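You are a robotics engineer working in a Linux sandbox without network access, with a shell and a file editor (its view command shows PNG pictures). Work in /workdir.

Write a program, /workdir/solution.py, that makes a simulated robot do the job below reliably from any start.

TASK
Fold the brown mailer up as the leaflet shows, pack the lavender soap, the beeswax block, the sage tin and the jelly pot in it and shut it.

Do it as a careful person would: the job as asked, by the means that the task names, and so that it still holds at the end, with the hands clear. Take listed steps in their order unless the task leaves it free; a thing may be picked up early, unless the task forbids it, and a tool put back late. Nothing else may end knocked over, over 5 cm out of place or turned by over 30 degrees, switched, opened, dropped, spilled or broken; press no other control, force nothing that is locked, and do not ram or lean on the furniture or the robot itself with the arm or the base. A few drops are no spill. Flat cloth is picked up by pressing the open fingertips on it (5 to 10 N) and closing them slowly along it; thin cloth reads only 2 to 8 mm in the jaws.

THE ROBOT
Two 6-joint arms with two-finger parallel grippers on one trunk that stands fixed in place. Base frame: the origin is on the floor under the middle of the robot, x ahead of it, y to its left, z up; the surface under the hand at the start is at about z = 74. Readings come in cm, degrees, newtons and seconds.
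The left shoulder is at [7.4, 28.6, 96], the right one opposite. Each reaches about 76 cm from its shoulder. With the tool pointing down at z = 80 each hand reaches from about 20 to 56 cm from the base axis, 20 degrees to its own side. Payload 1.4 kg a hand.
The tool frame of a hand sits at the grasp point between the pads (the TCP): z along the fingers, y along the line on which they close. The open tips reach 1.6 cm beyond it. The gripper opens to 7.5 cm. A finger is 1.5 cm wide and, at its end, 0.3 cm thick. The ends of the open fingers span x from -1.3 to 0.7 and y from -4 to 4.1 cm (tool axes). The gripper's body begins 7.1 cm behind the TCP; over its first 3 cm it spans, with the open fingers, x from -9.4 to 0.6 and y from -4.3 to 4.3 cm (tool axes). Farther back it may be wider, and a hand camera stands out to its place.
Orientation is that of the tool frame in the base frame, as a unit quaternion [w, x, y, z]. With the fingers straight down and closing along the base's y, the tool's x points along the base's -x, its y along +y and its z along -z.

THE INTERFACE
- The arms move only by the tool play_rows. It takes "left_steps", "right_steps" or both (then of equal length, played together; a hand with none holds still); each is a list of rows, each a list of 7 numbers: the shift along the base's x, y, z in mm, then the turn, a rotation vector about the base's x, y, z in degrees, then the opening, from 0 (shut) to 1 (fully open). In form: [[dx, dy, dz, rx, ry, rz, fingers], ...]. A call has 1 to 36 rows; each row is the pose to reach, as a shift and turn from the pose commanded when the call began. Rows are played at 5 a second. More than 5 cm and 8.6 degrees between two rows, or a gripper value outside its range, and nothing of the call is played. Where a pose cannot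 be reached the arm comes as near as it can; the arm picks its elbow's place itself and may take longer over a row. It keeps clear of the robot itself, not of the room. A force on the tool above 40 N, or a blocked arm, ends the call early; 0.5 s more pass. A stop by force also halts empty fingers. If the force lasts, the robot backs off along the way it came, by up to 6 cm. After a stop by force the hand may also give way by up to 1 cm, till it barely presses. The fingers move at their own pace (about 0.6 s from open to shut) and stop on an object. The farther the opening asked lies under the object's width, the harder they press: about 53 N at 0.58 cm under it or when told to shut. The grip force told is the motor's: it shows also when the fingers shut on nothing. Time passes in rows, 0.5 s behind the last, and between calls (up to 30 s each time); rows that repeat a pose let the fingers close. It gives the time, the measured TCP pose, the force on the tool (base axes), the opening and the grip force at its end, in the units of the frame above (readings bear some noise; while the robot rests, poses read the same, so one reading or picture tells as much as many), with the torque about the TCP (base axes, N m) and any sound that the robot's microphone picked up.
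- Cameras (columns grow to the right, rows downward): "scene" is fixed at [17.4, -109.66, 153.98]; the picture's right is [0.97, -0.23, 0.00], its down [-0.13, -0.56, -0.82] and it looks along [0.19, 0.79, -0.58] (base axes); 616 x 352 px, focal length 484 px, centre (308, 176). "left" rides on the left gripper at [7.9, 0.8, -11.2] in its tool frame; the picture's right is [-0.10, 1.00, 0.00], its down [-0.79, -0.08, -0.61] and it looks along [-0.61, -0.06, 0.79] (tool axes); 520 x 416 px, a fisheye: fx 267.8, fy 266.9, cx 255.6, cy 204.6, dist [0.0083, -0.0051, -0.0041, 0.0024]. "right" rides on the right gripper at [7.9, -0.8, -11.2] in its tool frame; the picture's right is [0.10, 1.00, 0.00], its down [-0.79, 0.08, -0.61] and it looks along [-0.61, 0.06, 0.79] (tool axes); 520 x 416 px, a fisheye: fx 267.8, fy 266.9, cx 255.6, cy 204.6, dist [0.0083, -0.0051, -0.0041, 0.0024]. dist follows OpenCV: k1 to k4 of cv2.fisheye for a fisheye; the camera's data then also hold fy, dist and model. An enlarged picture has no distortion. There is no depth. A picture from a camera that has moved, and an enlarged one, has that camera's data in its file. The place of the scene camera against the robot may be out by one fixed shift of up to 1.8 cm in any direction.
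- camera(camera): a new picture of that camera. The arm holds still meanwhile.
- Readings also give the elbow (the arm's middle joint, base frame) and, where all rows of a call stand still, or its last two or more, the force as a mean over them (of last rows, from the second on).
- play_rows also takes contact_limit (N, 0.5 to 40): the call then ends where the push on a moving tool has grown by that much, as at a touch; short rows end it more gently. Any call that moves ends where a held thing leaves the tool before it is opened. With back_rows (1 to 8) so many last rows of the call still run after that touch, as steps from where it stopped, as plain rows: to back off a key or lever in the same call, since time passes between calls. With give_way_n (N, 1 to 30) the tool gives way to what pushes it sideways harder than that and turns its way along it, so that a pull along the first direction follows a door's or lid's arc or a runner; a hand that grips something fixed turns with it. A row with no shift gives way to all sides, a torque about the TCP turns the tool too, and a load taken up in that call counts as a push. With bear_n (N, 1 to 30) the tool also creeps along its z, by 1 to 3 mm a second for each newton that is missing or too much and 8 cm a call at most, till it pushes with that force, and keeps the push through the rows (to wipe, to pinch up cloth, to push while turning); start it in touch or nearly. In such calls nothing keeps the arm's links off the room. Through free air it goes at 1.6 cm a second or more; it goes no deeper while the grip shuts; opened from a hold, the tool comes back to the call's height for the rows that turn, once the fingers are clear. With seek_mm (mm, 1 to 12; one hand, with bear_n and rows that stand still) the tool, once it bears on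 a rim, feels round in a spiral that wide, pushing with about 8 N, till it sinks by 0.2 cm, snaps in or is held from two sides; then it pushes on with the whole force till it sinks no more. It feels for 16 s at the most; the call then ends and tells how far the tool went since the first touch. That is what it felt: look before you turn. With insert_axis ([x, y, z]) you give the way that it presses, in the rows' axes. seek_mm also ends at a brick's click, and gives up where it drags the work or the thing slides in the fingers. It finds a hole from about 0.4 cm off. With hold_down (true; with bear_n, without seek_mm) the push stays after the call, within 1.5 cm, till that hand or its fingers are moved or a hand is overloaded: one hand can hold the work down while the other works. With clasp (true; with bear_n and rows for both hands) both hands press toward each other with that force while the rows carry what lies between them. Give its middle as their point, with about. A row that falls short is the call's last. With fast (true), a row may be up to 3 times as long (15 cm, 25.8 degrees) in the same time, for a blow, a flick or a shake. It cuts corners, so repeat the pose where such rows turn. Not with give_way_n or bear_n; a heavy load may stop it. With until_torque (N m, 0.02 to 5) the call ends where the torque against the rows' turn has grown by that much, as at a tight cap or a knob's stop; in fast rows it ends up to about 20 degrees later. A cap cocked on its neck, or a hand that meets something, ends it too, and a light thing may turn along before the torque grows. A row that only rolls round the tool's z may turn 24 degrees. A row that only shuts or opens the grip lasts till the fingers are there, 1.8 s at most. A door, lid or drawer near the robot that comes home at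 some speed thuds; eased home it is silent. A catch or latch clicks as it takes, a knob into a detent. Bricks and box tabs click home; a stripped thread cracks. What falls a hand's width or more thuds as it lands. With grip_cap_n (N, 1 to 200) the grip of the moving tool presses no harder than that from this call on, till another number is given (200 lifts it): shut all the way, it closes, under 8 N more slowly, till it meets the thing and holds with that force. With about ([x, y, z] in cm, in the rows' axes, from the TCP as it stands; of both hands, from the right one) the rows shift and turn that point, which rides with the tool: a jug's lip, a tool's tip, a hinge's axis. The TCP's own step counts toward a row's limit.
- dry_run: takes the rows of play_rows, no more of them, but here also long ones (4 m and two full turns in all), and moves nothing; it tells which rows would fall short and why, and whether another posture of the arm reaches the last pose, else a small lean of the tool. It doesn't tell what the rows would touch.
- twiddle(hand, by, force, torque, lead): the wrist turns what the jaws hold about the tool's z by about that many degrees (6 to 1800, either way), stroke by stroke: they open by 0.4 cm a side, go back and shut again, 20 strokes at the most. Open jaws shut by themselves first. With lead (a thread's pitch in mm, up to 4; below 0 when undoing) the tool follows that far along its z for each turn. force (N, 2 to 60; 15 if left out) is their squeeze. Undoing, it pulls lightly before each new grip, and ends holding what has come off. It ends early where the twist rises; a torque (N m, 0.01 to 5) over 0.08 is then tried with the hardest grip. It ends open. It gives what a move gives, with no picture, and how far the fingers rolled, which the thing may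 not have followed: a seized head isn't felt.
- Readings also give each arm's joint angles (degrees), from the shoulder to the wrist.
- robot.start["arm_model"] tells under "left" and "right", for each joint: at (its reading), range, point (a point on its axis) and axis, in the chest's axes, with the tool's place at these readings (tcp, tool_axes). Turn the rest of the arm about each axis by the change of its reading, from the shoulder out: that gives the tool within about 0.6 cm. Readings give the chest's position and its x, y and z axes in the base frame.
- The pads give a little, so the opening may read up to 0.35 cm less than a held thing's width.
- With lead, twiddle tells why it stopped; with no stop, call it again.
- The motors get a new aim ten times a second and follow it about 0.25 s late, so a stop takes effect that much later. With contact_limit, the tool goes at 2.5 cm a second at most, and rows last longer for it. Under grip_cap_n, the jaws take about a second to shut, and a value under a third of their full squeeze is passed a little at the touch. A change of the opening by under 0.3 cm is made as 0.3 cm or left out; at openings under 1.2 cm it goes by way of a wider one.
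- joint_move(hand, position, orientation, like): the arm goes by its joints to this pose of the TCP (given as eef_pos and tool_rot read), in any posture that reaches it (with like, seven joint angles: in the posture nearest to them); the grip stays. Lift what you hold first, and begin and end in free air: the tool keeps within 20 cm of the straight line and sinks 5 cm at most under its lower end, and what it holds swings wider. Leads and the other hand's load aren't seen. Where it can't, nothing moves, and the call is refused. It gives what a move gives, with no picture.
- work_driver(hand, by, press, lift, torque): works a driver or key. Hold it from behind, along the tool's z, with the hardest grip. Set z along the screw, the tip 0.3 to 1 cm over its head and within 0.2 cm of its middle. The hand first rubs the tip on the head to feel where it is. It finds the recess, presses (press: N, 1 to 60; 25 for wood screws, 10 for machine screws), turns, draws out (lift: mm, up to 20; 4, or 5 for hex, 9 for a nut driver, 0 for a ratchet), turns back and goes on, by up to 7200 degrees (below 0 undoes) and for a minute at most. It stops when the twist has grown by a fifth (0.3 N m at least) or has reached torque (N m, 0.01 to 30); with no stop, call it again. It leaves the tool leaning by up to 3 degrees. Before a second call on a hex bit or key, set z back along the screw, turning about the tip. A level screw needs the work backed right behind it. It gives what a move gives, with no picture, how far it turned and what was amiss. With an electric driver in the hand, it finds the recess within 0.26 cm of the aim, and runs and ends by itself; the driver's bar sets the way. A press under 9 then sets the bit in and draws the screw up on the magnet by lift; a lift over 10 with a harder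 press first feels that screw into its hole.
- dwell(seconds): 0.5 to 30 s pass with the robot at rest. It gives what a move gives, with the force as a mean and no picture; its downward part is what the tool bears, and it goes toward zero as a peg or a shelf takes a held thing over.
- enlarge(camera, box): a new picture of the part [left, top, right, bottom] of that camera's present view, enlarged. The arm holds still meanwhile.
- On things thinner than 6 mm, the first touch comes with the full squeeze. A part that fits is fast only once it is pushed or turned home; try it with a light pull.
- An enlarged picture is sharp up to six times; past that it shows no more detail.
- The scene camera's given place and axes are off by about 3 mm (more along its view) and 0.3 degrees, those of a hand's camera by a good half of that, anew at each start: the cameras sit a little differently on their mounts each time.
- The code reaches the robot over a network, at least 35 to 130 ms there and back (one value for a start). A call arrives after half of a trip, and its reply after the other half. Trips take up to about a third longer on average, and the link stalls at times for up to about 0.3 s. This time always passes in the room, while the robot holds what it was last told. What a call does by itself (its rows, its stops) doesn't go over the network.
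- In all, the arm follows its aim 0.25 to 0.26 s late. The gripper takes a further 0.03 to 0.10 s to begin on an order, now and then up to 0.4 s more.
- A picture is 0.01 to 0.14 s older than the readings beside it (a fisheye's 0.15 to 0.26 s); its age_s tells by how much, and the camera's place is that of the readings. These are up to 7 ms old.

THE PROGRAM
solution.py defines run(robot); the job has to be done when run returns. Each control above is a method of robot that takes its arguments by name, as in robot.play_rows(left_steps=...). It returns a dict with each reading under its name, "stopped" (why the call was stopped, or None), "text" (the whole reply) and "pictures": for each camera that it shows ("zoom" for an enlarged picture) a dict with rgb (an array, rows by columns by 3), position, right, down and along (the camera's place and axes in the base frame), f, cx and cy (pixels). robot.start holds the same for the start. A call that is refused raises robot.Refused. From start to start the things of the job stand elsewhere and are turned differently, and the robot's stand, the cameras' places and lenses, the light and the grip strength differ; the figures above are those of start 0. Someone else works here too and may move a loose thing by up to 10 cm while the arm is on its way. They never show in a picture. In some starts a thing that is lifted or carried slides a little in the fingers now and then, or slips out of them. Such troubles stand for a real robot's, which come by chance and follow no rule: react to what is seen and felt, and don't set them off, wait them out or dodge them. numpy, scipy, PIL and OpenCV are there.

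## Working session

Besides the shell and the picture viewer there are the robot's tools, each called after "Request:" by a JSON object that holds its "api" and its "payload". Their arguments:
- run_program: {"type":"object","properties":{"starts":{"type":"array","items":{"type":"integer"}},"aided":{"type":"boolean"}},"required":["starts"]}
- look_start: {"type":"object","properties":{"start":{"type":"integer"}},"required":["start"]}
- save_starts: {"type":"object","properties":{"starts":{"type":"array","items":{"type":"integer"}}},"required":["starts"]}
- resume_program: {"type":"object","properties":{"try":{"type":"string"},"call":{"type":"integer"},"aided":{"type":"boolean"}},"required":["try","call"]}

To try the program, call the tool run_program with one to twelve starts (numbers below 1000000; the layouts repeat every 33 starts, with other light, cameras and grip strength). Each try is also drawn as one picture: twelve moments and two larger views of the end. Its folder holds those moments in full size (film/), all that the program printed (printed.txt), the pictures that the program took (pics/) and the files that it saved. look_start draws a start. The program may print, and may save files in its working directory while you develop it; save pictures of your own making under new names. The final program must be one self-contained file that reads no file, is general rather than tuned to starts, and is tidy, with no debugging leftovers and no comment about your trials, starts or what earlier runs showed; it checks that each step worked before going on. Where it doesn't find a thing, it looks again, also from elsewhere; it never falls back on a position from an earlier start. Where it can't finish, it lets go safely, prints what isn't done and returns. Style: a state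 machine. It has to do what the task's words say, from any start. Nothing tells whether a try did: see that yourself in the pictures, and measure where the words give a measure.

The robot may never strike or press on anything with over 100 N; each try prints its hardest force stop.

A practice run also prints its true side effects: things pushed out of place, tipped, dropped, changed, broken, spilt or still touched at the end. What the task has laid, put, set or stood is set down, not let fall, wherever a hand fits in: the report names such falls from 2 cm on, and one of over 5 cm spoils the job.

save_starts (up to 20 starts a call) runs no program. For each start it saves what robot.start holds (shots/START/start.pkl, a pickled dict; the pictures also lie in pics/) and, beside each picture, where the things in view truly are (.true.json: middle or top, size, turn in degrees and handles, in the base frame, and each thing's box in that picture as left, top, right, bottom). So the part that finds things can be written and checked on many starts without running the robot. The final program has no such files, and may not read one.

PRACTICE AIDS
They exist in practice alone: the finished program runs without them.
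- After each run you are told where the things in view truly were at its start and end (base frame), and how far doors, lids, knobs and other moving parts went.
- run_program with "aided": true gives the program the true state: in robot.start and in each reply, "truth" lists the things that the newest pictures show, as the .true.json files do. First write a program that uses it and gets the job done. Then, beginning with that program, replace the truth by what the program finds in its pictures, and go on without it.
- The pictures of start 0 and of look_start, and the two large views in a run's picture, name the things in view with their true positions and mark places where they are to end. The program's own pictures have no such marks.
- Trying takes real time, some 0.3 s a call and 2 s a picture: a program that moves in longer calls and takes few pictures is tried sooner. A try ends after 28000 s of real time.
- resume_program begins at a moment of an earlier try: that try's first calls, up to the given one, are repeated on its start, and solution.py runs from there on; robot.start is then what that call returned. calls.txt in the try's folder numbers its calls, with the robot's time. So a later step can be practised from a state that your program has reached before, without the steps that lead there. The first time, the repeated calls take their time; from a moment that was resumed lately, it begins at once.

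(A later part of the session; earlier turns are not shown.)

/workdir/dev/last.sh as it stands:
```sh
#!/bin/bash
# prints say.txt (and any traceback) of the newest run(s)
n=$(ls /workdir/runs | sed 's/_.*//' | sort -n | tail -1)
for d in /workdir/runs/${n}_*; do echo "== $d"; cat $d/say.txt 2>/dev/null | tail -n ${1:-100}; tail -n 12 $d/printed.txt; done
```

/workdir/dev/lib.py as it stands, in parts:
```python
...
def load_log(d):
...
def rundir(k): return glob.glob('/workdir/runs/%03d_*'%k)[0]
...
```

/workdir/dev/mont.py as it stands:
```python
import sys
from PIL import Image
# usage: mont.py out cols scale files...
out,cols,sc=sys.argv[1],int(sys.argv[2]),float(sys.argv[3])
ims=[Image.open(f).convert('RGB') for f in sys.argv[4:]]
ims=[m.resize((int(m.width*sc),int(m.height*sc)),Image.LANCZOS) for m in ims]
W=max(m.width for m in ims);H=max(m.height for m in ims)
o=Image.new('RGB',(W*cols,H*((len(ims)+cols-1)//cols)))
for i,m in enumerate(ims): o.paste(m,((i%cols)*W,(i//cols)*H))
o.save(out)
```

Request:
{"api": "resume_program", "payload": {"try": "011_start2", "call": 25, "aided": true}}

```text
start 2: the program ran to its end; ended at 104 s after 42 calls; force stops 0; side effects: gift box is still touched; picture: runs/013_start2/film.png
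truly, at the start (base frame, cm): brown mailer middle [43.6, -7.6, 74.1], turned -81.0 degrees; lavender soap middle [62.1, -25.6, 75.2], turned -52.0 degrees; brown mailer inside top [44.0, -7.5, 74.3], turned -81.0 degrees; beeswax block middle [33.9, 19.3, 75.0], turned -5.0 degrees; sage tin middle [41.8, 31.8, 75.2], turned 102.0 degrees; jelly pot middle [50.3, -38.9, 75.9], turned 173.0 degrees; brown mailer left front ear middle [32.7, 3.1, 74.1], turned to -0.0 degrees (shut 90.0, open 0.0); brown mailer front wall middle [34.4, -9.0, 74.1], turned to 0.0 degrees (shut 90.0, open 0.0); brown mailer right front ear middle [36.4, -21.1, 74.1], turned to -0.0 degrees (shut 90.0, open 0.0); brown mailer left wall top middle [41.1, 8.7, 74.1], turned to 0.0 degrees (shut 90.0, open 0.0); brown mailer left outer wall middle [41.6, 5.3, 74.1], turned to 0.0 degrees (shut 90.0, open 0.0); brown mailer left inner wall middle [40.5, 12.1, 74.1], turned to 0.0 degrees (shut 90.0, open 0.0); brown mailer right outer wall middle [45.6, -20.4, 74.1], turned to 0.0 degrees (shut 90.0, open 0.0); brown mailer right wall top middle [46.1, -23.9, 74.1], turned to 0.0 degrees (shut 90.0, open 0.0); brown mailer right inner wall middle [46.6, -27.3, 74.1], turned to 0.0 degrees (shut 90.0, open 0.0); brown mailer left back ear middle [50.8, 5.9, 74.1], turned to 0.0 degrees (shut 90.0, open 0.0)
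truly, at the end (base frame, cm): brown mailer middle [43.8, -7.4, 74.1], turned -82.0 degrees; lavender soap middle [62.1, -25.6, 75.2], turned -52.0 degrees; brown mailer inside top [44.2, -7.3, 74.3], turned -82.0 degrees; beeswax block middle [33.9, 19.3, 75.0], turned -5.0 degrees; sage tin middle [41.8, 31.8, 75.2], turned 102.0 degrees; jelly pot middle [50.3, -38.9, 75.9], turned 173.0 degrees; brown mailer back wall middle [53.0, -6.1, 74.1], turned to 0.0 degrees (shut 90.0, open 0.0); brown mailer front wall middle [34.6, -8.7, 74.1], turned to -0.0 degrees (shut 90.0, open 0.0); brown mailer left front ear middle [33.0, 3.4, 74.2], turned to 0.0 degrees (shut 90.0, open 0.0); brown mailer right outer wall middle [45.6, -20.3, 74.2], turned to 0.0 degrees (shut 90.0, open 0.0); brown mailer right back ear middle [54.6, -18.2, 74.2], turned to 0.0 degrees (shut 90.0, open 0.0); brown mailer right wall top middle [46.1, -23.7, 74.2], turned to -0.0 degrees (shut 90.0, open 0.0); brown mailer lid middle [62.0, -4.8, 74.1], turned to -0.0 degrees (shut 90.0, open 0.0); brown mailer left back ear middle [51.1, 6.0, 74.2], turned to 0.0 degrees (shut 90.0, open 0.0); brown mailer left outer wall middle [42.0, 5.5, 74.1], turned to 0.0 degrees (shut 90.0, open 0.0); brown mailer right front ear middle [36.4, -20.8, 74.2], turned to 0.0 degrees (shut 90.0, open 0.0)
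truly, parts that move: brown mailer left front ear turns from 90 (shut) to 0 (open) degrees: -0 at the start, -0 to -0 on the way, 0 at the end; brown mailer front wall turns from 90 (shut) to 0 (open) degrees: 0 at the start, 0 to 0 on the way, -0 at the end; brown mailer right front ear turns from 90 (shut) to 0 (open) degrees: -0 at the start, -0 to -0 on the way, 0 at the end; brown mailer left wall top turns from 90 (shut) to 0 (open) degrees: 0 at the start, 0 to 0 on the way, -0 at the end; brown mailer left outer wall turns from 90 (shut) to 0 (open) degrees: 0 at the start, 0 to 0 on the way, 0 at the end; brown mailer left inner wall turns from 90 (shut) to 0 (open) degrees: 0 at the start, 0 to 0 on the way, 0 at the end; brown mailer right outer wall turns from 90 (shut) to 0 (open) degrees: 0 at the start, 0 to 0 on the way, 0 at the end; brown mailer right wall top turns from 90 (shut) to 0 (open) degrees: 0 at the start, 0 to 0 on the way, -0 at the end
```

```bash
cd /workdir; dev/last.sh 60
```

```text
== /workdir/runs/013_start2
#28 hold r [ 3.6 -1.4  0.4]>[ 3.3 -1.  -2.6] F[-3. -4. 12.] w0.0 | [43.6, -7.6, 74.1] 9 0 {} 
#34 down l [-13.6   3.    0.1]>[-13.5   2.9  -0.5] F[-2.  3.  5.] w0.0 | [43.6, -7.6, 74.1] 9 0 {} 
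#35 in l [-12.3   2.9   0. ]>[-10.2   2.9  -0.4] F[-6.  2.  5.] w0.0 | [43.6, -7.6, 74.1] 9 0 {} 
#37 up l [-12.    3.3   0.4]>[-10.2   3.    1.5] F[-2. -1. -1.] w0.0 | [43.8, -7.4, 74.1] 8 0 {} 
#39 up l [-10.8   3.2   2.4]>[-10.2   3.    3. ] F[ 0. -0. -2.] w0.0 | [43.8, -7.4, 74.1] 8 0 {} 
#41 up l [-10.1   3.1   3.3]>[-9.5  3.   4. ] F[-1.  0. -2.] w0.0 | [43.8, -7.4, 74.1] 8 0 {} 
#43 push l [-10.    3.1   3.9]>[-9.5  3.   4. ] F[-0. -0.  0.] w0.0 | [43.8, -7.4, 74.1] 8 0 {} 
#45 released l [-13.6   3.2   4.3]>[-13.5   3.    4.8] F[ 1. -3. -1.] w0.0 | [43.8, -7.4, 74.1] 8 0 {} 
#46 later  | [43.8, -7.4, 74.1] 8 0 {} 
#48 push l [-6.5  3.1  4.9]>[-6.3  3.   4.8] F[-2.  3.  1.] w0.0 | [43.8, -7.4, 74.1] 8 0 {} 
#50 released l [-13.5   3.2   4.3]>[-13.5   3.    4.8] F[ 2. -3. -1.] w0.0 | [43.8, -7.4, 74.1] 8 0 {} 
#51 later  | [43.8, -7.4, 74.1] 8 0 {} 
#53 push l [-4.3  3.   4.7]>[-4.2  3.   4.6] F[-3.  3.  1.] w0.0 | [43.8, -7.4, 74.1] 8 0 {} 
#55 released l [-13.5   3.1   4.3]>[-13.5   3.    4.8] F[ 1. -3. -1.] w0.0 | [43.8, -7.4, 74.1] 8 0 {} 
#56 later  | [43.8, -7.4, 74.1] 8 0 {} 
#58 push l [-3.1  3.1  3.9]>[-3.1  3.1  3.9] F[-3.  3.  0.] w0.0 | [43.8, -7.4, 74.1] 8 0 {} 
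#60 released l [-13.4   3.3   3.6]>[-13.5   3.    4.8] F[ 1. -3. -1.] w0.0 | [43.8, -7.4, 74.1] 8 0 {} 
#61 later  | [43.8, -7.4, 74.1] 8 0 {} 
#63 push l [-3.4  3.1  2.5]>[-3.4  3.1  2.5] F[-2.  3.  0.] w0.0 | [43.8, -7.4, 74.1] 8 0 {} 
#65 released l [-13.2   2.9   3.7]>[-13.5   3.    4.8] F[ 2. -3. -2.] w0.0 | [43.8, -7.4, 74.1] 8 0 {} 
#66 later  | [43.8, -7.4, 74.1] 8 0 {} 
STATE b at call 67
```

```bash
cd /workdir/dev; python3 -c "
from lib import *
L=load_log(rundir(13))
for e in L:
    t=[l for l in e['r']['text'].split('\n') if not any(k in l for k in ('left_','right_','chest','time:','allow','taken'))]
    if t and e['name']=='play_rows': print(e['n'],t)
import shutil
print([ (e['n'],e.get('pic')) for e in L if e['n'] in (57,58,63,67)])
"; python3 mont.py m.png 3 0.8 $(ls ../runs/013_start2/pics/*.png | tail -n 3)
```

```text
57 ['left hand out of reach, approached as far as the arm can: row 20 (row 20: the arm would meet the other arm; short by 0.6 cm and 0.0 degrees)']
62 ['left hand out of reach, approached as far as the arm can: row 19 (row 19: the arm would meet the other arm; short by 0.3 cm and 0.0 degrees)']
[(57, None), (58, '/workdir/runs/013_start2/pics/072_left.png'), (63, '/workdir/runs/013_start2/pics/079_left.png'), (67, '/workdir/runs/013_start2/pics/085_zoom.png')]
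```

View /workdir/dev/m.png

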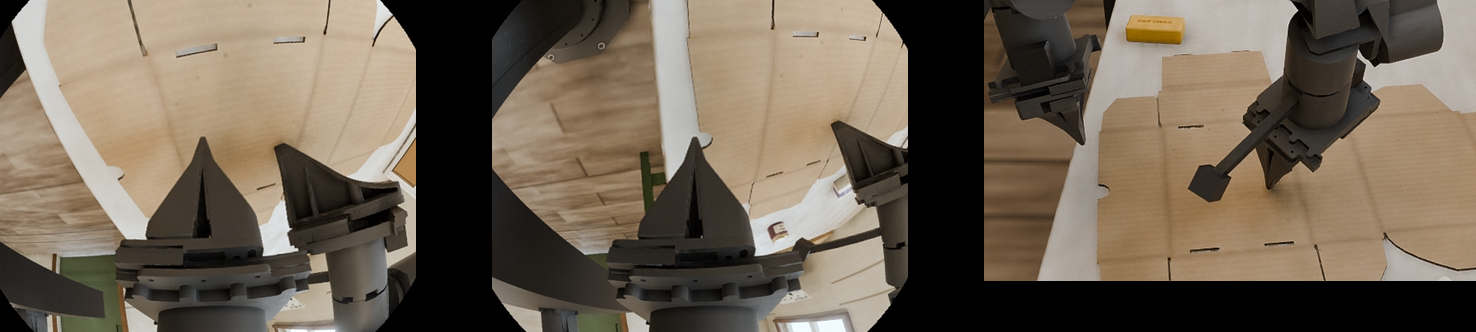

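```bash
cd /workdir; ls dev dev/src; wc -l dev/src/* dev/*.py
```

```text
dev:
build.py
cal.pkl
last.sh
lib.py
m.png
mont.py
rect.png
src
t1.py
t2.py
t3.py
t4.py
t5.py
x_base.py
x_cal.py
x_e1.py
x_e2.py
x_e3.py

dev/src:
a_geom.py
b_kin.py
c_fit.py
d_world.py
e_body.py
  166 dev/src/a_geom.py
   51 dev/src/b_kin.py
  171 dev/src/c_fit.py
  150 dev/src/d_world.py
  143 dev/src/e_body.py
   13 dev/build.py
   40 dev/lib.py
   10 dev/mont.py
   11 dev/t1.py
   16 dev/t2.py
   19 dev/t3.py
   49 dev/t4.py
   36 dev/t5.py
   56 dev/x_base.py
   13 dev/x_cal.py
   28 dev/x_e1.py
   19 dev/x_e2.py
   18 dev/x_e3.py
 1009 total
```

```bash
cd /workdir/dev; cat src/a_geom.py src/b_kin.py
```

```text
import numpy as np
import cv2
from scipy.spatial.transform import Rotation as Rot

TABLE = 74.0
CARD = 0.28
X, Y, Z = np.eye(3)


# ---------------------------------------------------------------- poses

def unit(v):
    v = np.asarray(v, float)
    return v / np.linalg.norm(v)


def turn(axis, degrees):
    return cv2.Rodrigues(unit(axis) * np.radians(degrees))[0]


def rotvec(R):
    return Rot.from_matrix(R).as_rotvec()


def pose(R=None, p=(0, 0, 0)):
    T = np.eye(4)
    if R is not None:
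        T[:3, :3] = R
    T[:3, 3] = p
    return T


def inverse(T):
    return pose(T[:3, :3].T, -T[:3, :3].T @ T[:3, 3])


def apply(T, points):
    return np.asarray(points, float) @ T[:3, :3].T + T[:3, 3]


def about(point, axis, degrees):
    R = turn(axis, degrees)
    return pose(R, np.asarray(point, float) - R @ point)


def twist(x):
    """Pose from a shift (cm) and a rotation vector (radians)."""
    return pose(cv2.Rodrigues(np.asarray(x[3:6], float))[0], x[:3])


def untwist(T):
    return np.r_[T[:3, 3], rotvec(T[:3, :3])]


def blend(A, B, s):
    R = cv2.Rodrigues(s * rotvec(B[:3, :3] @ A[:3, :3].T))[0] @ A[:3, :3]
    return pose(R, A[:3, 3] + s * (B[:3, 3] - A[:3, 3]))


def gap(A, B):
    """Distance (cm) and angle (degrees) between two poses."""
    return (np.linalg.norm(A[:3, 3] - B[:3, 3]),
            np.degrees(np.linalg.norm(rotvec(B[:3, :3] @ A[:3, :3].T))))


def flat_pose(x, y, yaw, z=TABLE):
    return pose(turn(Z, yaw), (x, y, z))


def yaw_of(T):
    return np.degrees(np.arctan2(T[1, 0], T[0, 0]))


def wrap(degrees, period=360.0):
    return (degrees + period / 2) % period - period / 2


# ---------------------------------------------------------------- the mailer
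# Mailer frame: origin under the middle of the floor, x towards the lid, y to
# the left. Every panel is given as it lies in the flat blank.

def mirrored(half):
    return half + [(u, -v) for u, v in reversed(half)]


def make_panels():
    """name: (parent, point on the crease, axis of the fold, outline)."""
    panels = {
        'floor': (None, (0, 0), X, mirrored([(-6.15, 9.83), (6.15, 9.83)])),
        'front': ('floor', (-6.15, 0), Y, mirrored([(-11.35, .3), (-11.7, .8), (-12.38, 1.05), (-12.38, 9.5), (-6.15, 9.5)])),
        'back': ('floor', (6.15, 0), -Y, mirrored([(6.15, 9.5), (12.42, 9.5)])),
        'lid': ('back', (12.42, 0), -Y, mirrored([(12.42, 8.72), (24.38, 8.72)])),
        'tuck': ('lid', (24.38, 0), -Y, mirrored([(24.38, 8.15), (27.7, 8.15), (28.75, 7.85), (29.55, 7.05), (29.85, 6.0)])),
    }
    ear = [(12.2, 9.5), (12.0, 12.75), (10.63, 15.2), (6.9, 15.2), (6.48, 14.75), (6.48, 9.5)]
    wing = [(12.65, 8.72), (12.8, 9.4), (13.2, 10.4), (14.1, 11.55), (15.3, 12.55), (17.7, 14.0), (21.75, 14.0), (23.6, 8.72)]
    inner = [(-5.85, 16.81), (-5.55, 22.87), (-4.4, 22.87), (-4.2, 23.17), (-2.2, 23.17), (-2.0, 22.87),
             (2.0, 22.87), (2.2, 23.17), (4.2, 23.17), (4.4, 22.87), (5.55, 22.87), (5.85, 16.81)]
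    for side, s in (('L', 1), ('R', -1)):
        for name, parent, crease, outline in (
                ('outer' + side, 'floor', 9.83, [(-6.25, 9.83), (-6.25, 16.12), (6.25, 16.12), (6.25, 9.83)]),
                ('top' + side, 'outer' + side, 16.12, [(-5.87, 16.12), (-5.87, 16.81), (5.87, 16.81), (5.87, 16.12)]),
                ('inner' + side, 'top' + side, 16.81, inner),
                ('frontear' + side, 'front', 9.5, [(-u, v) for u, v in ear]),
                ('backear' + side, 'back', 9.5, ear),
                ('wing' + side, 'lid', 8.72, wing)):
            panels[name] = (parent, (0, s * crease), s * X, [(u, s * v) for u, v in outline])
    return {name: (parent, np.array([*crease, CARD / 2]), axis, np.array(outline, float))
            for name, (parent, crease, axis, outline) in panels.items()}


PANELS = make_panels()
NAMES = list(PANELS)


def panel_poses(angles):
    """For each panel, the pose that carries it from the flat blank to its folded place."""
    poses = {}
    for name, (parent, crease, axis, _) in PANELS.items():
        poses[name] = np.eye(4) if parent is None else poses[parent] @ about(crease, axis, angles.get(name, 0.0))
    return poses


def inside_outline(outline, points):
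    a, b = outline, np.roll(outline, -1, axis=0)
    u, v = points[:, :1], points[:, 1:2]
    spans = (a[:, 1] > v) != (b[:, 1] > v)
    slope = (b[:, 0] - a[:, 0]) / np.where(b[:, 1] == a[:, 1], 1.0, b[:, 1] - a[:, 1])
    return (spans & (u < a[:, 0] + (v - a[:, 1]) * slope)).sum(axis=1) % 2 == 1


# ---------------------------------------------------------------- cameras

class View:
    """One picture with its lens and its place as the robot reads it."""

    def __init__(self, picture):
        self.rgb = np.asarray(picture['rgb'])
        self.height, self.width = self.rgb.shape[:2]
        self.f = np.array([picture['f'], picture.get('fy', picture['f'])], float)
        self.centre = np.array([picture['cx'], picture['cy']], float)
        self.dist = np.array(picture['dist'], float) if picture.get('model') == 'fisheye' else None
        axes = np.array([picture['right'], picture['down'], picture['along']], float).T
        self.read_pose = pose(Rot.from_matrix(axes).as_matrix(), picture['position'])

    def bent(self, theta):
        k, t = self.dist, theta * theta
        return theta * (1 + t * (k[0] + t * (k[1] + t * (k[2] + t * k[3]))))

    def project(self, P):
        """Pixels of points given in the camera's frame."""
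        if self.dist is None:
            return self.centre + self.f * P[..., :2] / np.maximum(P[..., 2:], 1e-3)
        r = np.maximum(np.hypot(P[..., 0], P[..., 1]), 1e-9)
        return self.centre + self.f * P[..., :2] * (self.bent(np.arctan2(r, P[..., 2])) / r)[..., None]

    def rays(self, pixels):
        q = (np.asarray(pixels, float) - self.centre) / self.f
        if self.dist is None:
            d = np.concatenate([q, np.ones(q.shape[:-1] + (1,))], axis=-1)
            return d / np.linalg.norm(d, axis=-1, keepdims=True)
        r = np.maximum(np.hypot(q[..., 0], q[..., 1]), 1e-9)
        theta = r.copy()
        for _ in range(5):
            theta += r - self.bent(theta)
        return np.concatenate([q * (np.sin(theta) / r)[..., None], np.cos(theta)[..., None]], axis=-1)


# ---------------------------------------------------------------- arms

class Chain:
    """Kinematics of one arm, from the model that the robot tells."""

    def __init__(self, model, chest):
        used = [i for i, a in enumerate(model['axis']) if np.linalg.norm(a) > 0.5]
        self.used = used
        self.at = np.array(model['at'], float)[used]
        self.range = np.array(model['range'], float)[used]
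        self.points = apply(chest, np.array(model['point'], float)[used])
        self.axes = np.array([unit(model['axis'][i]) for i in used]) @ chest[:3, :3].T
        self.tool = chest @ pose(Rot.from_matrix(np.array(model['tool_axes']).T).as_matrix(), model['tcp'])

    def forward(self, q):
        """Tool pose, and a point and the direction of each joint's axis."""
        T, points, axes = np.eye(4), [], []
        for point, axis, angle in zip(self.points, self.axes, q - self.at):
            points.append(apply(T, point))
            axes.append(T[:3, :3] @ axis)
            T = T @ about(point, axis, angle)
        return T @ self.tool, np.array(points), np.array(axes)

    def jacobian(self, q):
        T, points, axes = self.forward(q)
        return T, np.vstack([np.cross(axes, T[:3, 3] - points).T, axes.T])

    def solve(self, goal, q=None):
        """Joint angles for a tool pose, and how far (degrees) they stay from their ends; below 0 if out of reach."""
        if q is None:
            q = np.array([0, 30, 80, 60, 90, 0], float)
            out = goal[:2, 3] - self.points[0, :2]
            q[0] = np.degrees(np.arctan2(out[1], out[0])) * self.axes[0, 2]
        q = np.array(q, float)
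        for _ in range(60):
            T, J = self.jacobian(q)
            miss = np.r_[goal[:3, 3] - T[:3, 3], 20 * rotvec(goal[:3, :3] @ T[:3, :3].T)]
            if np.linalg.norm(miss) < 0.02:
                return q, min((q - self.range[:, 0]).min(), (self.range[:, 1] - q).min())
            J[3:] *= 20
            step = np.degrees(np.linalg.solve(J.T @ J + 2.0 * np.eye(6), J.T @ miss))
            q = q + step * min(1.0, 25 / np.abs(step).max())
            q[5] = wrap(q[5])
        return q, -90.0


def make_chains(start):
    chest = pose(np.array(start['chest axes'], float).T, start['chest position'])
    return {side: Chain(start['arm_model'][side], chest) for side in ('left', 'right')}
```

```bash
cd /workdir/dev; cat src/c_fit.py src/d_world.py
```

```text
# ---------------------------------------------------------------- fitting the mailer to a picture

def make_edge_samples(step=0.45):
    """Points along the cut edges: panel index, place in the blank, outward direction."""
    slots = [np.array([(a * 1.93, b * 8.93), (a * 4.47, b * 8.93), (a * 4.47, b * 9.4), (a * 1.93, b * 9.4)])
             for a in (1, -1) for b in (1, -1)]
    index, places, outward = [], [], []
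    for i, name in enumerate(NAMES):
        outline = PANELS[name][3]
        for a, b in zip(outline, np.roll(outline, -1, axis=0)):
            length = np.linalg.norm(b - a)
            if length < 0.7:
                continue
            n = np.array([b[1] - a[1], a[0] - b[0]]) / length
            if inside_outline(outline, ((a + b) / 2 + 0.02 * n)[None])[0]:
                n = -n
            for s in (np.arange(round(length / step)) + 0.5) / round(length / step):
                index.append(i)
                places.append(a + s * (b - a))
                outward.append(n)
    index, places, outward = np.array(index), np.array(places), np.array(outward)
    beyond = np.full(len(index), -1)
    near = np.zeros(len(index), bool)
    for i, name in enumerate(NAMES):
        beyond[inside_outline(PANELS[name][3], places + 0.05 * outward)] = i
    return index, np.c_[places, np.full(len(index), CARD / 2)], np.c_[outward, np.zeros(len(index))], beyond


EDGE_PANEL, EDGE_PLACE, EDGE_OUT, EDGE_BEYOND = make_edge_samples()


def first_hit(poses, origin, targets):
    """For rays from origin through targets: the nearest panel met, and where (1 = at the target)."""
    best, which = np.full(len(targets), np.inf), np.full(len(targets), -1)
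    for i, name in enumerate(NAMES):
        back = inverse(poses[name])
        o = apply(back, origin)
        d = apply(back, targets) - o
        face = CARD if o[2] > CARD / 2 else 0.0
        s = (face - o[2]) / np.where(np.abs(d[:, 2]) < 1e-9, 1e-9, d[:, 2])
        hit = (s > 0) & (s < best)
        hit[hit] = inside_outline(PANELS[name][3], o[:2] + s[hit, None] * d[hit, :2])
        best[hit], which[hit] = s[hit], i
    return which, best


ANCESTORS = np.zeros((len(NAMES), len(NAMES)), bool)
for _i, _name in enumerate(NAMES):
    if PANELS[_name][0] is not None:
        ANCESTORS[_i] = ANCESTORS[NAMES.index(PANELS[_name][0])]
        ANCESTORS[_i, _i] = True


def sample(image, pixels):
    pixels = np.asarray(pixels, np.float32)
    return cv2.remap(image, pixels[..., 0], pixels[..., 1], cv2.INTER_LINEAR, borderMode=cv2.BORDER_REPLICATE)


def prepare(view):
    """Brightness and brownness of each pixel, and where the picture shows the robot or nothing."""
    if hasattr(view, 'features'):
        return
    rgb = cv2.GaussianBlur(view.rgb.astype(np.float32), (0, 0), 0.7)
    light = np.log(rgb.mean(axis=2) + 10)
    brown = np.log((rgb[..., 0] + 10) / (rgb[..., 2] + 10))
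    bright = np.percentile(light, 85)
    lit = light > bright - 0.45
    view.white = np.percentile(brown[lit], 10)
    dark = ((light < bright - 0.75) & (brown < view.white + 0.2)) | (light < bright - 1.7)
    dark = cv2.morphologyEx(dark.astype(np.uint8), cv2.MORPH_OPEN, np.ones((5, 5), np.uint8))
    dark[[0, -1], :] = dark[:, [0, -1]] = 1
    view.hidden = cv2.dilate(dark, np.ones((5, 5), np.uint8))
    view.features = np.dstack([light, brown, view.hidden.astype(np.float32)])


def visible_edges(view, camera, angles):
    """The mailer's edges that a camera (its pose in the mailer's frame) should see."""
    poses = panel_poses(angles)
    all_poses = np.array([poses[n] for n in NAMES])
    T = all_poses[EDGE_PANEL]
    eye = camera[:3, 3]
    middle = np.einsum('nij,nj->ni', T[:, :3, :3], EDGE_PLACE) + T[:, :3, 3]
    out = np.einsum('nij,nj->ni', T[:, :3, :3], EDGE_OUT)
    sight = eye - middle
    distance = np.linalg.norm(sight, axis=1)
    sight /= distance[:, None]
    facing = np.einsum('ni,ni->n', T[:, :3, 2], sight)
    face = T[:, :3, 2] * np.sign(facing)[:, None]
    crease = EDGE_BEYOND >= 0
    bend = np.degrees(np.arccos(np.clip(np.einsum('ni,ni->n', T[:, :3, 2], all_poses[EDGE_BEYOND][:, :3, 2]), -1, 1)))
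    cut_seen = (np.einsum('ni,ni->n', out, sight) > 0) & ~crease
    P = middle + face * np.where(cut_seen, -CARD / 2, CARD / 2)[:, None]
    to_camera = inverse(camera)
    Pc = apply(to_camera, P)
    pixel = view.project(Pc)
    keep = ((pixel > 3).all(axis=1) & (pixel < (view.width - 4, view.height - 4)).all(axis=1)
            & (Pc[:, 2] > 1) & (np.abs(facing) > 0.1) & ~crease)
    i = np.flatnonzero(keep)
    own, where = first_hit(poses, eye, middle[i] + face[i] * CARD / 2 - 0.12 * out[i])
    i = i[own == EDGE_PANEL[i]]
    along = np.cross(face[i], out[i])
    tangent = view.project(apply(to_camera, P[i] + 0.05 * along)) - pixel[i]
    normal = np.c_[tangent[:, 1], -tangent[:, 0]] / np.linalg.norm(tangent, axis=1, keepdims=True)
    outward = view.project(apply(to_camera, P[i] + 0.05 * out[i])) - pixel[i]
    normal *= np.sign(np.einsum('ni,ni->n', normal, outward))[:, None]
    behind, _ = first_hit(poses, eye, apply(camera, view.rays(pixel[i] + 4 * normal)))
    band = np.einsum('ni,ni->n', normal, pixel[i] - view.project(apply(to_camera, middle[i] + face[i] * CARD / 2)))
    shifts = np.stack([view.project(Pc[i] + 0.01 * e) - pixel[i] for e in np.eye(3)], axis=2) / 0.01
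    slope = np.einsum('ni,nij->nj', normal, shifts)
    by_camera = np.c_[-slope, np.cross(slope, Pc[i])]
    slope_box = slope @ camera[:3, :3].T
    by_angle = np.zeros((len(i), len(NAMES)))
    for k, name in enumerate(NAMES[1:], 1):
        crease_point, axis = apply(poses[name], PANELS[name][1]), poses[name][:3, :3] @ PANELS[name][2]
        by_angle[:, k] = ANCESTORS[EDGE_PANEL[i], k] * np.einsum('ni,ni->n', slope_box, np.cross(axis, P[i] - crease_point)) * np.pi / 180
    return dict(index=i, pixel=pixel[i], normal=normal, behind=behind, band=band, by_camera=by_camera, by_angle=by_angle)


def edge_strength(view, edges, reach):
    """How much the picture looks like each edge, at each whole pixel across it."""
    offsets = np.arange(-reach - 3, reach + 4)
    line = edges['pixel'][:, None] + offsets[None, :, None] * edges['normal'][:, None]
    side = np.c_[edges['normal'][:, 1], -edges['normal'][:, 0]][:, None]
    profile = sum(sample(view.features, line + k * side) for k in (-1.5, 0, 1.5)) / 3
    fall = (profile[:, 1:-5] + profile[:, 2:-4] - profile[:, 4:-2] - profile[:, 5:-1]) / 2
    hidden = (profile[:, 1:-5, 2] + profile[:, 5:-1, 2]) > 0
    strength = np.clip(fall[..., 1] - 0.5 * fall[..., 0], 0, None)
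    strength[hidden] = 0
    return strength


def fit_flat(view, camera, information, angles={}, reaches=(12, 8, 5, 3, 3)):
    prepare(view)
    start = camera
    for reach in reaches:
        edges = visible_edges(view, camera, angles)
        edges = {k: v[edges['behind'] < 0] for k, v in edges.items()}
        if len(edges['index']) < 10:
            return camera, 0, np.zeros((6, 6)), None
        s = edge_strength(view, edges, reach)
        k = np.clip(s.argmax(axis=1), 1, 2 * reach - 1)
        n = np.arange(len(k))
        a, b, c = s[n, k - 1], s[n, k], s[n, k + 1]
        miss = k - reach + np.clip(0.5 * (a - c) / np.minimum(a - 2 * b + c, -1e-6), -1, 1)
        trust = np.clip((b - 0.06) / 0.15, 0, 1) * (a > 0) * (c > 0)
        J, x = edges['by_camera'], np.zeros(6)
        drift = untwist(inverse(start) @ camera)
        for scale in (reach, reach / 2, reach / 4):
            w = trust / (1 + ((miss - J @ x) / max(scale, 0.7)) ** 2) ** 2
            H = J.T @ (w[:, None] * J) / 4
            x = np.linalg.solve(H + information, J.T @ (w * miss) / 4 - information @ drift)
        camera = camera @ twist(x)
    return camera, w.sum(), H, (edges, miss - J @ x, w)


def coarse_turn(view, camera, angles={}, span=8.0):
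    """The small turn of the camera that best lays the mailer's outline on the picture."""
    prepare(view)
    edges = visible_edges(view, camera, angles)
    edges = {k: v[edges['behind'] < 0] for k, v in edges.items()}
    if len(edges['index']) < 10:
        return camera
    soft = cv2.GaussianBlur(view.features, (0, 0), 2.5)
    rays = [view.rays(edges['pixel'] + k * edges['normal']) for k in (-4, 4)]
    grid = np.arange(-span, span + 0.1, 1.0)
    turns = Rot.from_rotvec(np.radians([(a, b, c) for a in grid for b in grid for c in (-4, -2, 0, 2, 4)])).as_matrix()
    inner, outer = [sample(soft, view.project(np.einsum('ni,kij->knj', r, turns))) for r in rays]
    score = np.clip(inner[..., 1] - outer[..., 1], -0.3, 0.3) * (inner[..., 2] + outer[..., 2] < 0.3)
    return camera @ pose(turns[score.sum(axis=1).argmax()])


# ---------------------------------------------------------------- what the robot believes

SIDES = ('left', 'right')
SIGN = {'left': 1, 'right': -1}
OTHER = {'left': 'right', 'right': 'left'}
OFFSET_SPREAD = np.array([0.6, 1.5, 2.5, 3.5, 2.0, 2.5])
PLAY_SPREAD = np.array([0.15, 0.3, 0.4, 0.55, 0.4, 0.75])
JOINT_FRICTION = np.array([0.18, 1.1, 0.7, 0.8, 0.7, 0.95])
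BOX, FOLDS = slice(36, 42), slice(42, 42 + len(NAMES))


def read_pose(reply, side):
    w, x, y, z = reply[side + '_tool_rot']
    return pose(Rot.from_quat([x, y, z, w]).as_matrix(), reply[side + '_eef_pos'])


class Belief:
    """Kalman estimate of each arm's errors (joint offsets, foot, tool, play in the
    gears), of the mailer's pose and of its fold angles."""

    def __init__(self, chains):
        self.chains = chains
        self.box = flat_pose(38, 0, 0)
        self.x = np.zeros(FOLDS.stop)
        arm = np.r_[OFFSET_SPREAD, [1.2] * 3, [0.3] * 3, PLAY_SPREAD]
        self.P = np.diag(np.r_[arm, arm, 20, 20, 0.02, 0.001, 0.001, 1.0, [0.2] * len(NAMES)] ** 2)
        for side in SIDES:
            q, _ = chains[side].solve(pose(turn(Z, -30 * SIGN[side]) @ np.diag([-1.0, 1, -1]), (35, 12 * SIGN[side], 85)))
            J = self.arm_jacobian(side, q, self.tool(side, q)[:3, 3])[:3]
            self.P = np.linalg.inv(np.linalg.inv(self.P) + J.T @ J / 0.6 ** 2)

    def copy(self):
        other = object.__new__(Belief)
        other.chains, other.box, other.x, other.P = self.chains, self.box.copy(), self.x.copy(), self.P.copy()
        return other

    def errors(self, side):
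        x = self.x[18 * SIDES.index(side):]
        return x[:6] + x[12:18], x[6:9], x[9:12]

    def tool(self, side, q):
        """Where the tool truly is at these joint readings."""
        joints, foot, tip = self.errors(side)
        return pose(p=foot) @ self.chains[side].forward(q + joints)[0] @ pose(p=tip)

    def joints_for(self, side, T, near):
        joints, foot, tip = self.errors(side)
        chain = self.chains[side]
        q, room = chain.solve(pose(p=-foot) @ T @ pose(p=-tip), None if near is None else near + joints)
        q = q - joints
        return q, room if room <= -90 else min((q - chain.range[:, 0]).min(), (chain.range[:, 1] - q).min())

    def arm_jacobian(self, side, q, point):
        """Shift and turn (base axes) of a point on the hand for each entry of the state."""
        joints, foot, _ = self.errors(side)
        T, points, axes = self.chains[side].forward(q + joints)
        J, k = np.zeros((6, len(self.x))), 18 * SIDES.index(side)
        J[:, k:k + 6] = J[:, k + 12:k + 18] = np.vstack([np.cross(axes, point - foot - points).T, axes.T]) * np.pi / 180
        J[:3, k + 6:k + 9] = np.eye(3)
        J[:3, k + 9:k + 12] = T[:3, :3]
        return J

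    def camera(self, side, q, mount):
        """A hand camera's pose in the mailer's frame, and how it changes with the state."""
        C = self.tool(side, q) @ mount
        J = self.arm_jacobian(side, q, C[:3, 3])
        axes = self.box[:3, :3]
        J[:3, 36:39] = -axes
        J[:3, 39:42] = -np.cross(axes.T, C[:3, 3] - self.box[:3, 3]).T
        J[3:, 39:42] = -axes
        return inverse(self.box) @ C, np.vstack([C[:3, :3].T @ J[:3], C[:3, :3].T @ J[3:]])

    def shifted(self, dx):
        other = self.copy()
        other.x = self.x + dx
        other.x[BOX] = 0
        other.box = self.box @ twist(dx[BOX])
        return other

    @property
    def angles(self):
        return dict(zip(NAMES, self.x[FOLDS]))

    def reset(self, i, spread):
        self.P[i, :] = self.P[:, i] = 0
        self.P[i, i] = spread ** 2

    def expect(self, name, angle, spread):
        i = FOLDS.start + NAMES.index(name)
        self.x[i] = angle
        self.reset(i, spread)

    def nudged(self, shift, degrees):
        """The mailer may have slid by about this much."""
        for i, spread in ((36, shift), (37, shift), (41, np.radians(degrees))):
            self.P[i, i] += spread ** 2

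    def joints_moved(self, side, travel):
        """The play in a joint is taken up anew as it moves."""
        k = 18 * SIDES.index(side) + 12
        keep = np.ones(len(self.x))
        keep[k:k + 6] = np.exp(-np.abs(travel) / 6.0)
        self.x *= keep
        self.P = self.P * np.outer(keep, keep)
        self.P[range(k, k + 6), range(k, k + 6)] += (1 - keep[k:k + 6] ** 2) * PLAY_SPREAD ** 2


def refine(prior, guess_dx, shot, reaches=(10, 6, 4, 3, 3)):
    """Draws the belief onto the edges in one picture."""
    view = shot['view']
    prepare(view)
    information = np.linalg.inv(prior.P)
    dx, total = guess_dx.copy(), information
    for reach in reaches:
        now = prior.shifted(dx)
        camera, by_state = now.camera(shot['side'], shot['q'], shot['mount'])
        edges = visible_edges(view, camera, now.angles)
        edges = {k: v[edges['behind'] < 0] for k, v in edges.items()}
        if len(edges['index']) < 10:
            return prior, 0.0
        s = edge_strength(view, edges, reach)
        k = np.clip(s.argmax(axis=1), 1, 2 * reach - 1)
        n = np.arange(len(k))
        a, b, c = s[n, k - 1], s[n, k], s[n, k + 1]
        miss = k - reach + np.clip(0.5 * (a - c) / np.minimum(a - 2 * b + c, -1e-6), -1, 1)
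        trust = np.clip((b - 0.06) / 0.15, 0, 1) * (a > 0) * (c > 0)
        J = edges['by_camera'] @ by_state
        J[:, FOLDS] = edges['by_angle']
        step = np.zeros(len(dx))
        for scale in (reach, reach / 2, reach / 4):
            w = trust / (1 + ((miss - J @ step) / max(scale, 0.8)) ** 2) ** 2 / 4
            total = information + J.T @ (w[:, None] * J)
            step = np.linalg.solve(total, J.T @ (w * miss) - information @ dx)
        dx += step
    result = prior.shifted(dx)
    result.P = np.linalg.inv(total)
    return result, 4 * w.sum()


def observe(prior, shot):
    camera, J = prior.camera(shot['side'], shot['q'], shot['mount'])
    turned = coarse_turn(shot['view'], camera, prior.angles)
    S = J @ prior.P @ J.T
    spread = np.degrees(np.sqrt(S[3, 3] + S[4, 4]))
    dx = np.zeros(len(prior.x))
    if spread > 1.5:
        dx = prior.P @ J.T @ np.linalg.solve(S + np.diag([1e-4] * 3 + [1e-6] * 3), untwist(inverse(camera) @ turned))
    return refine(prior, dx, shot)
```

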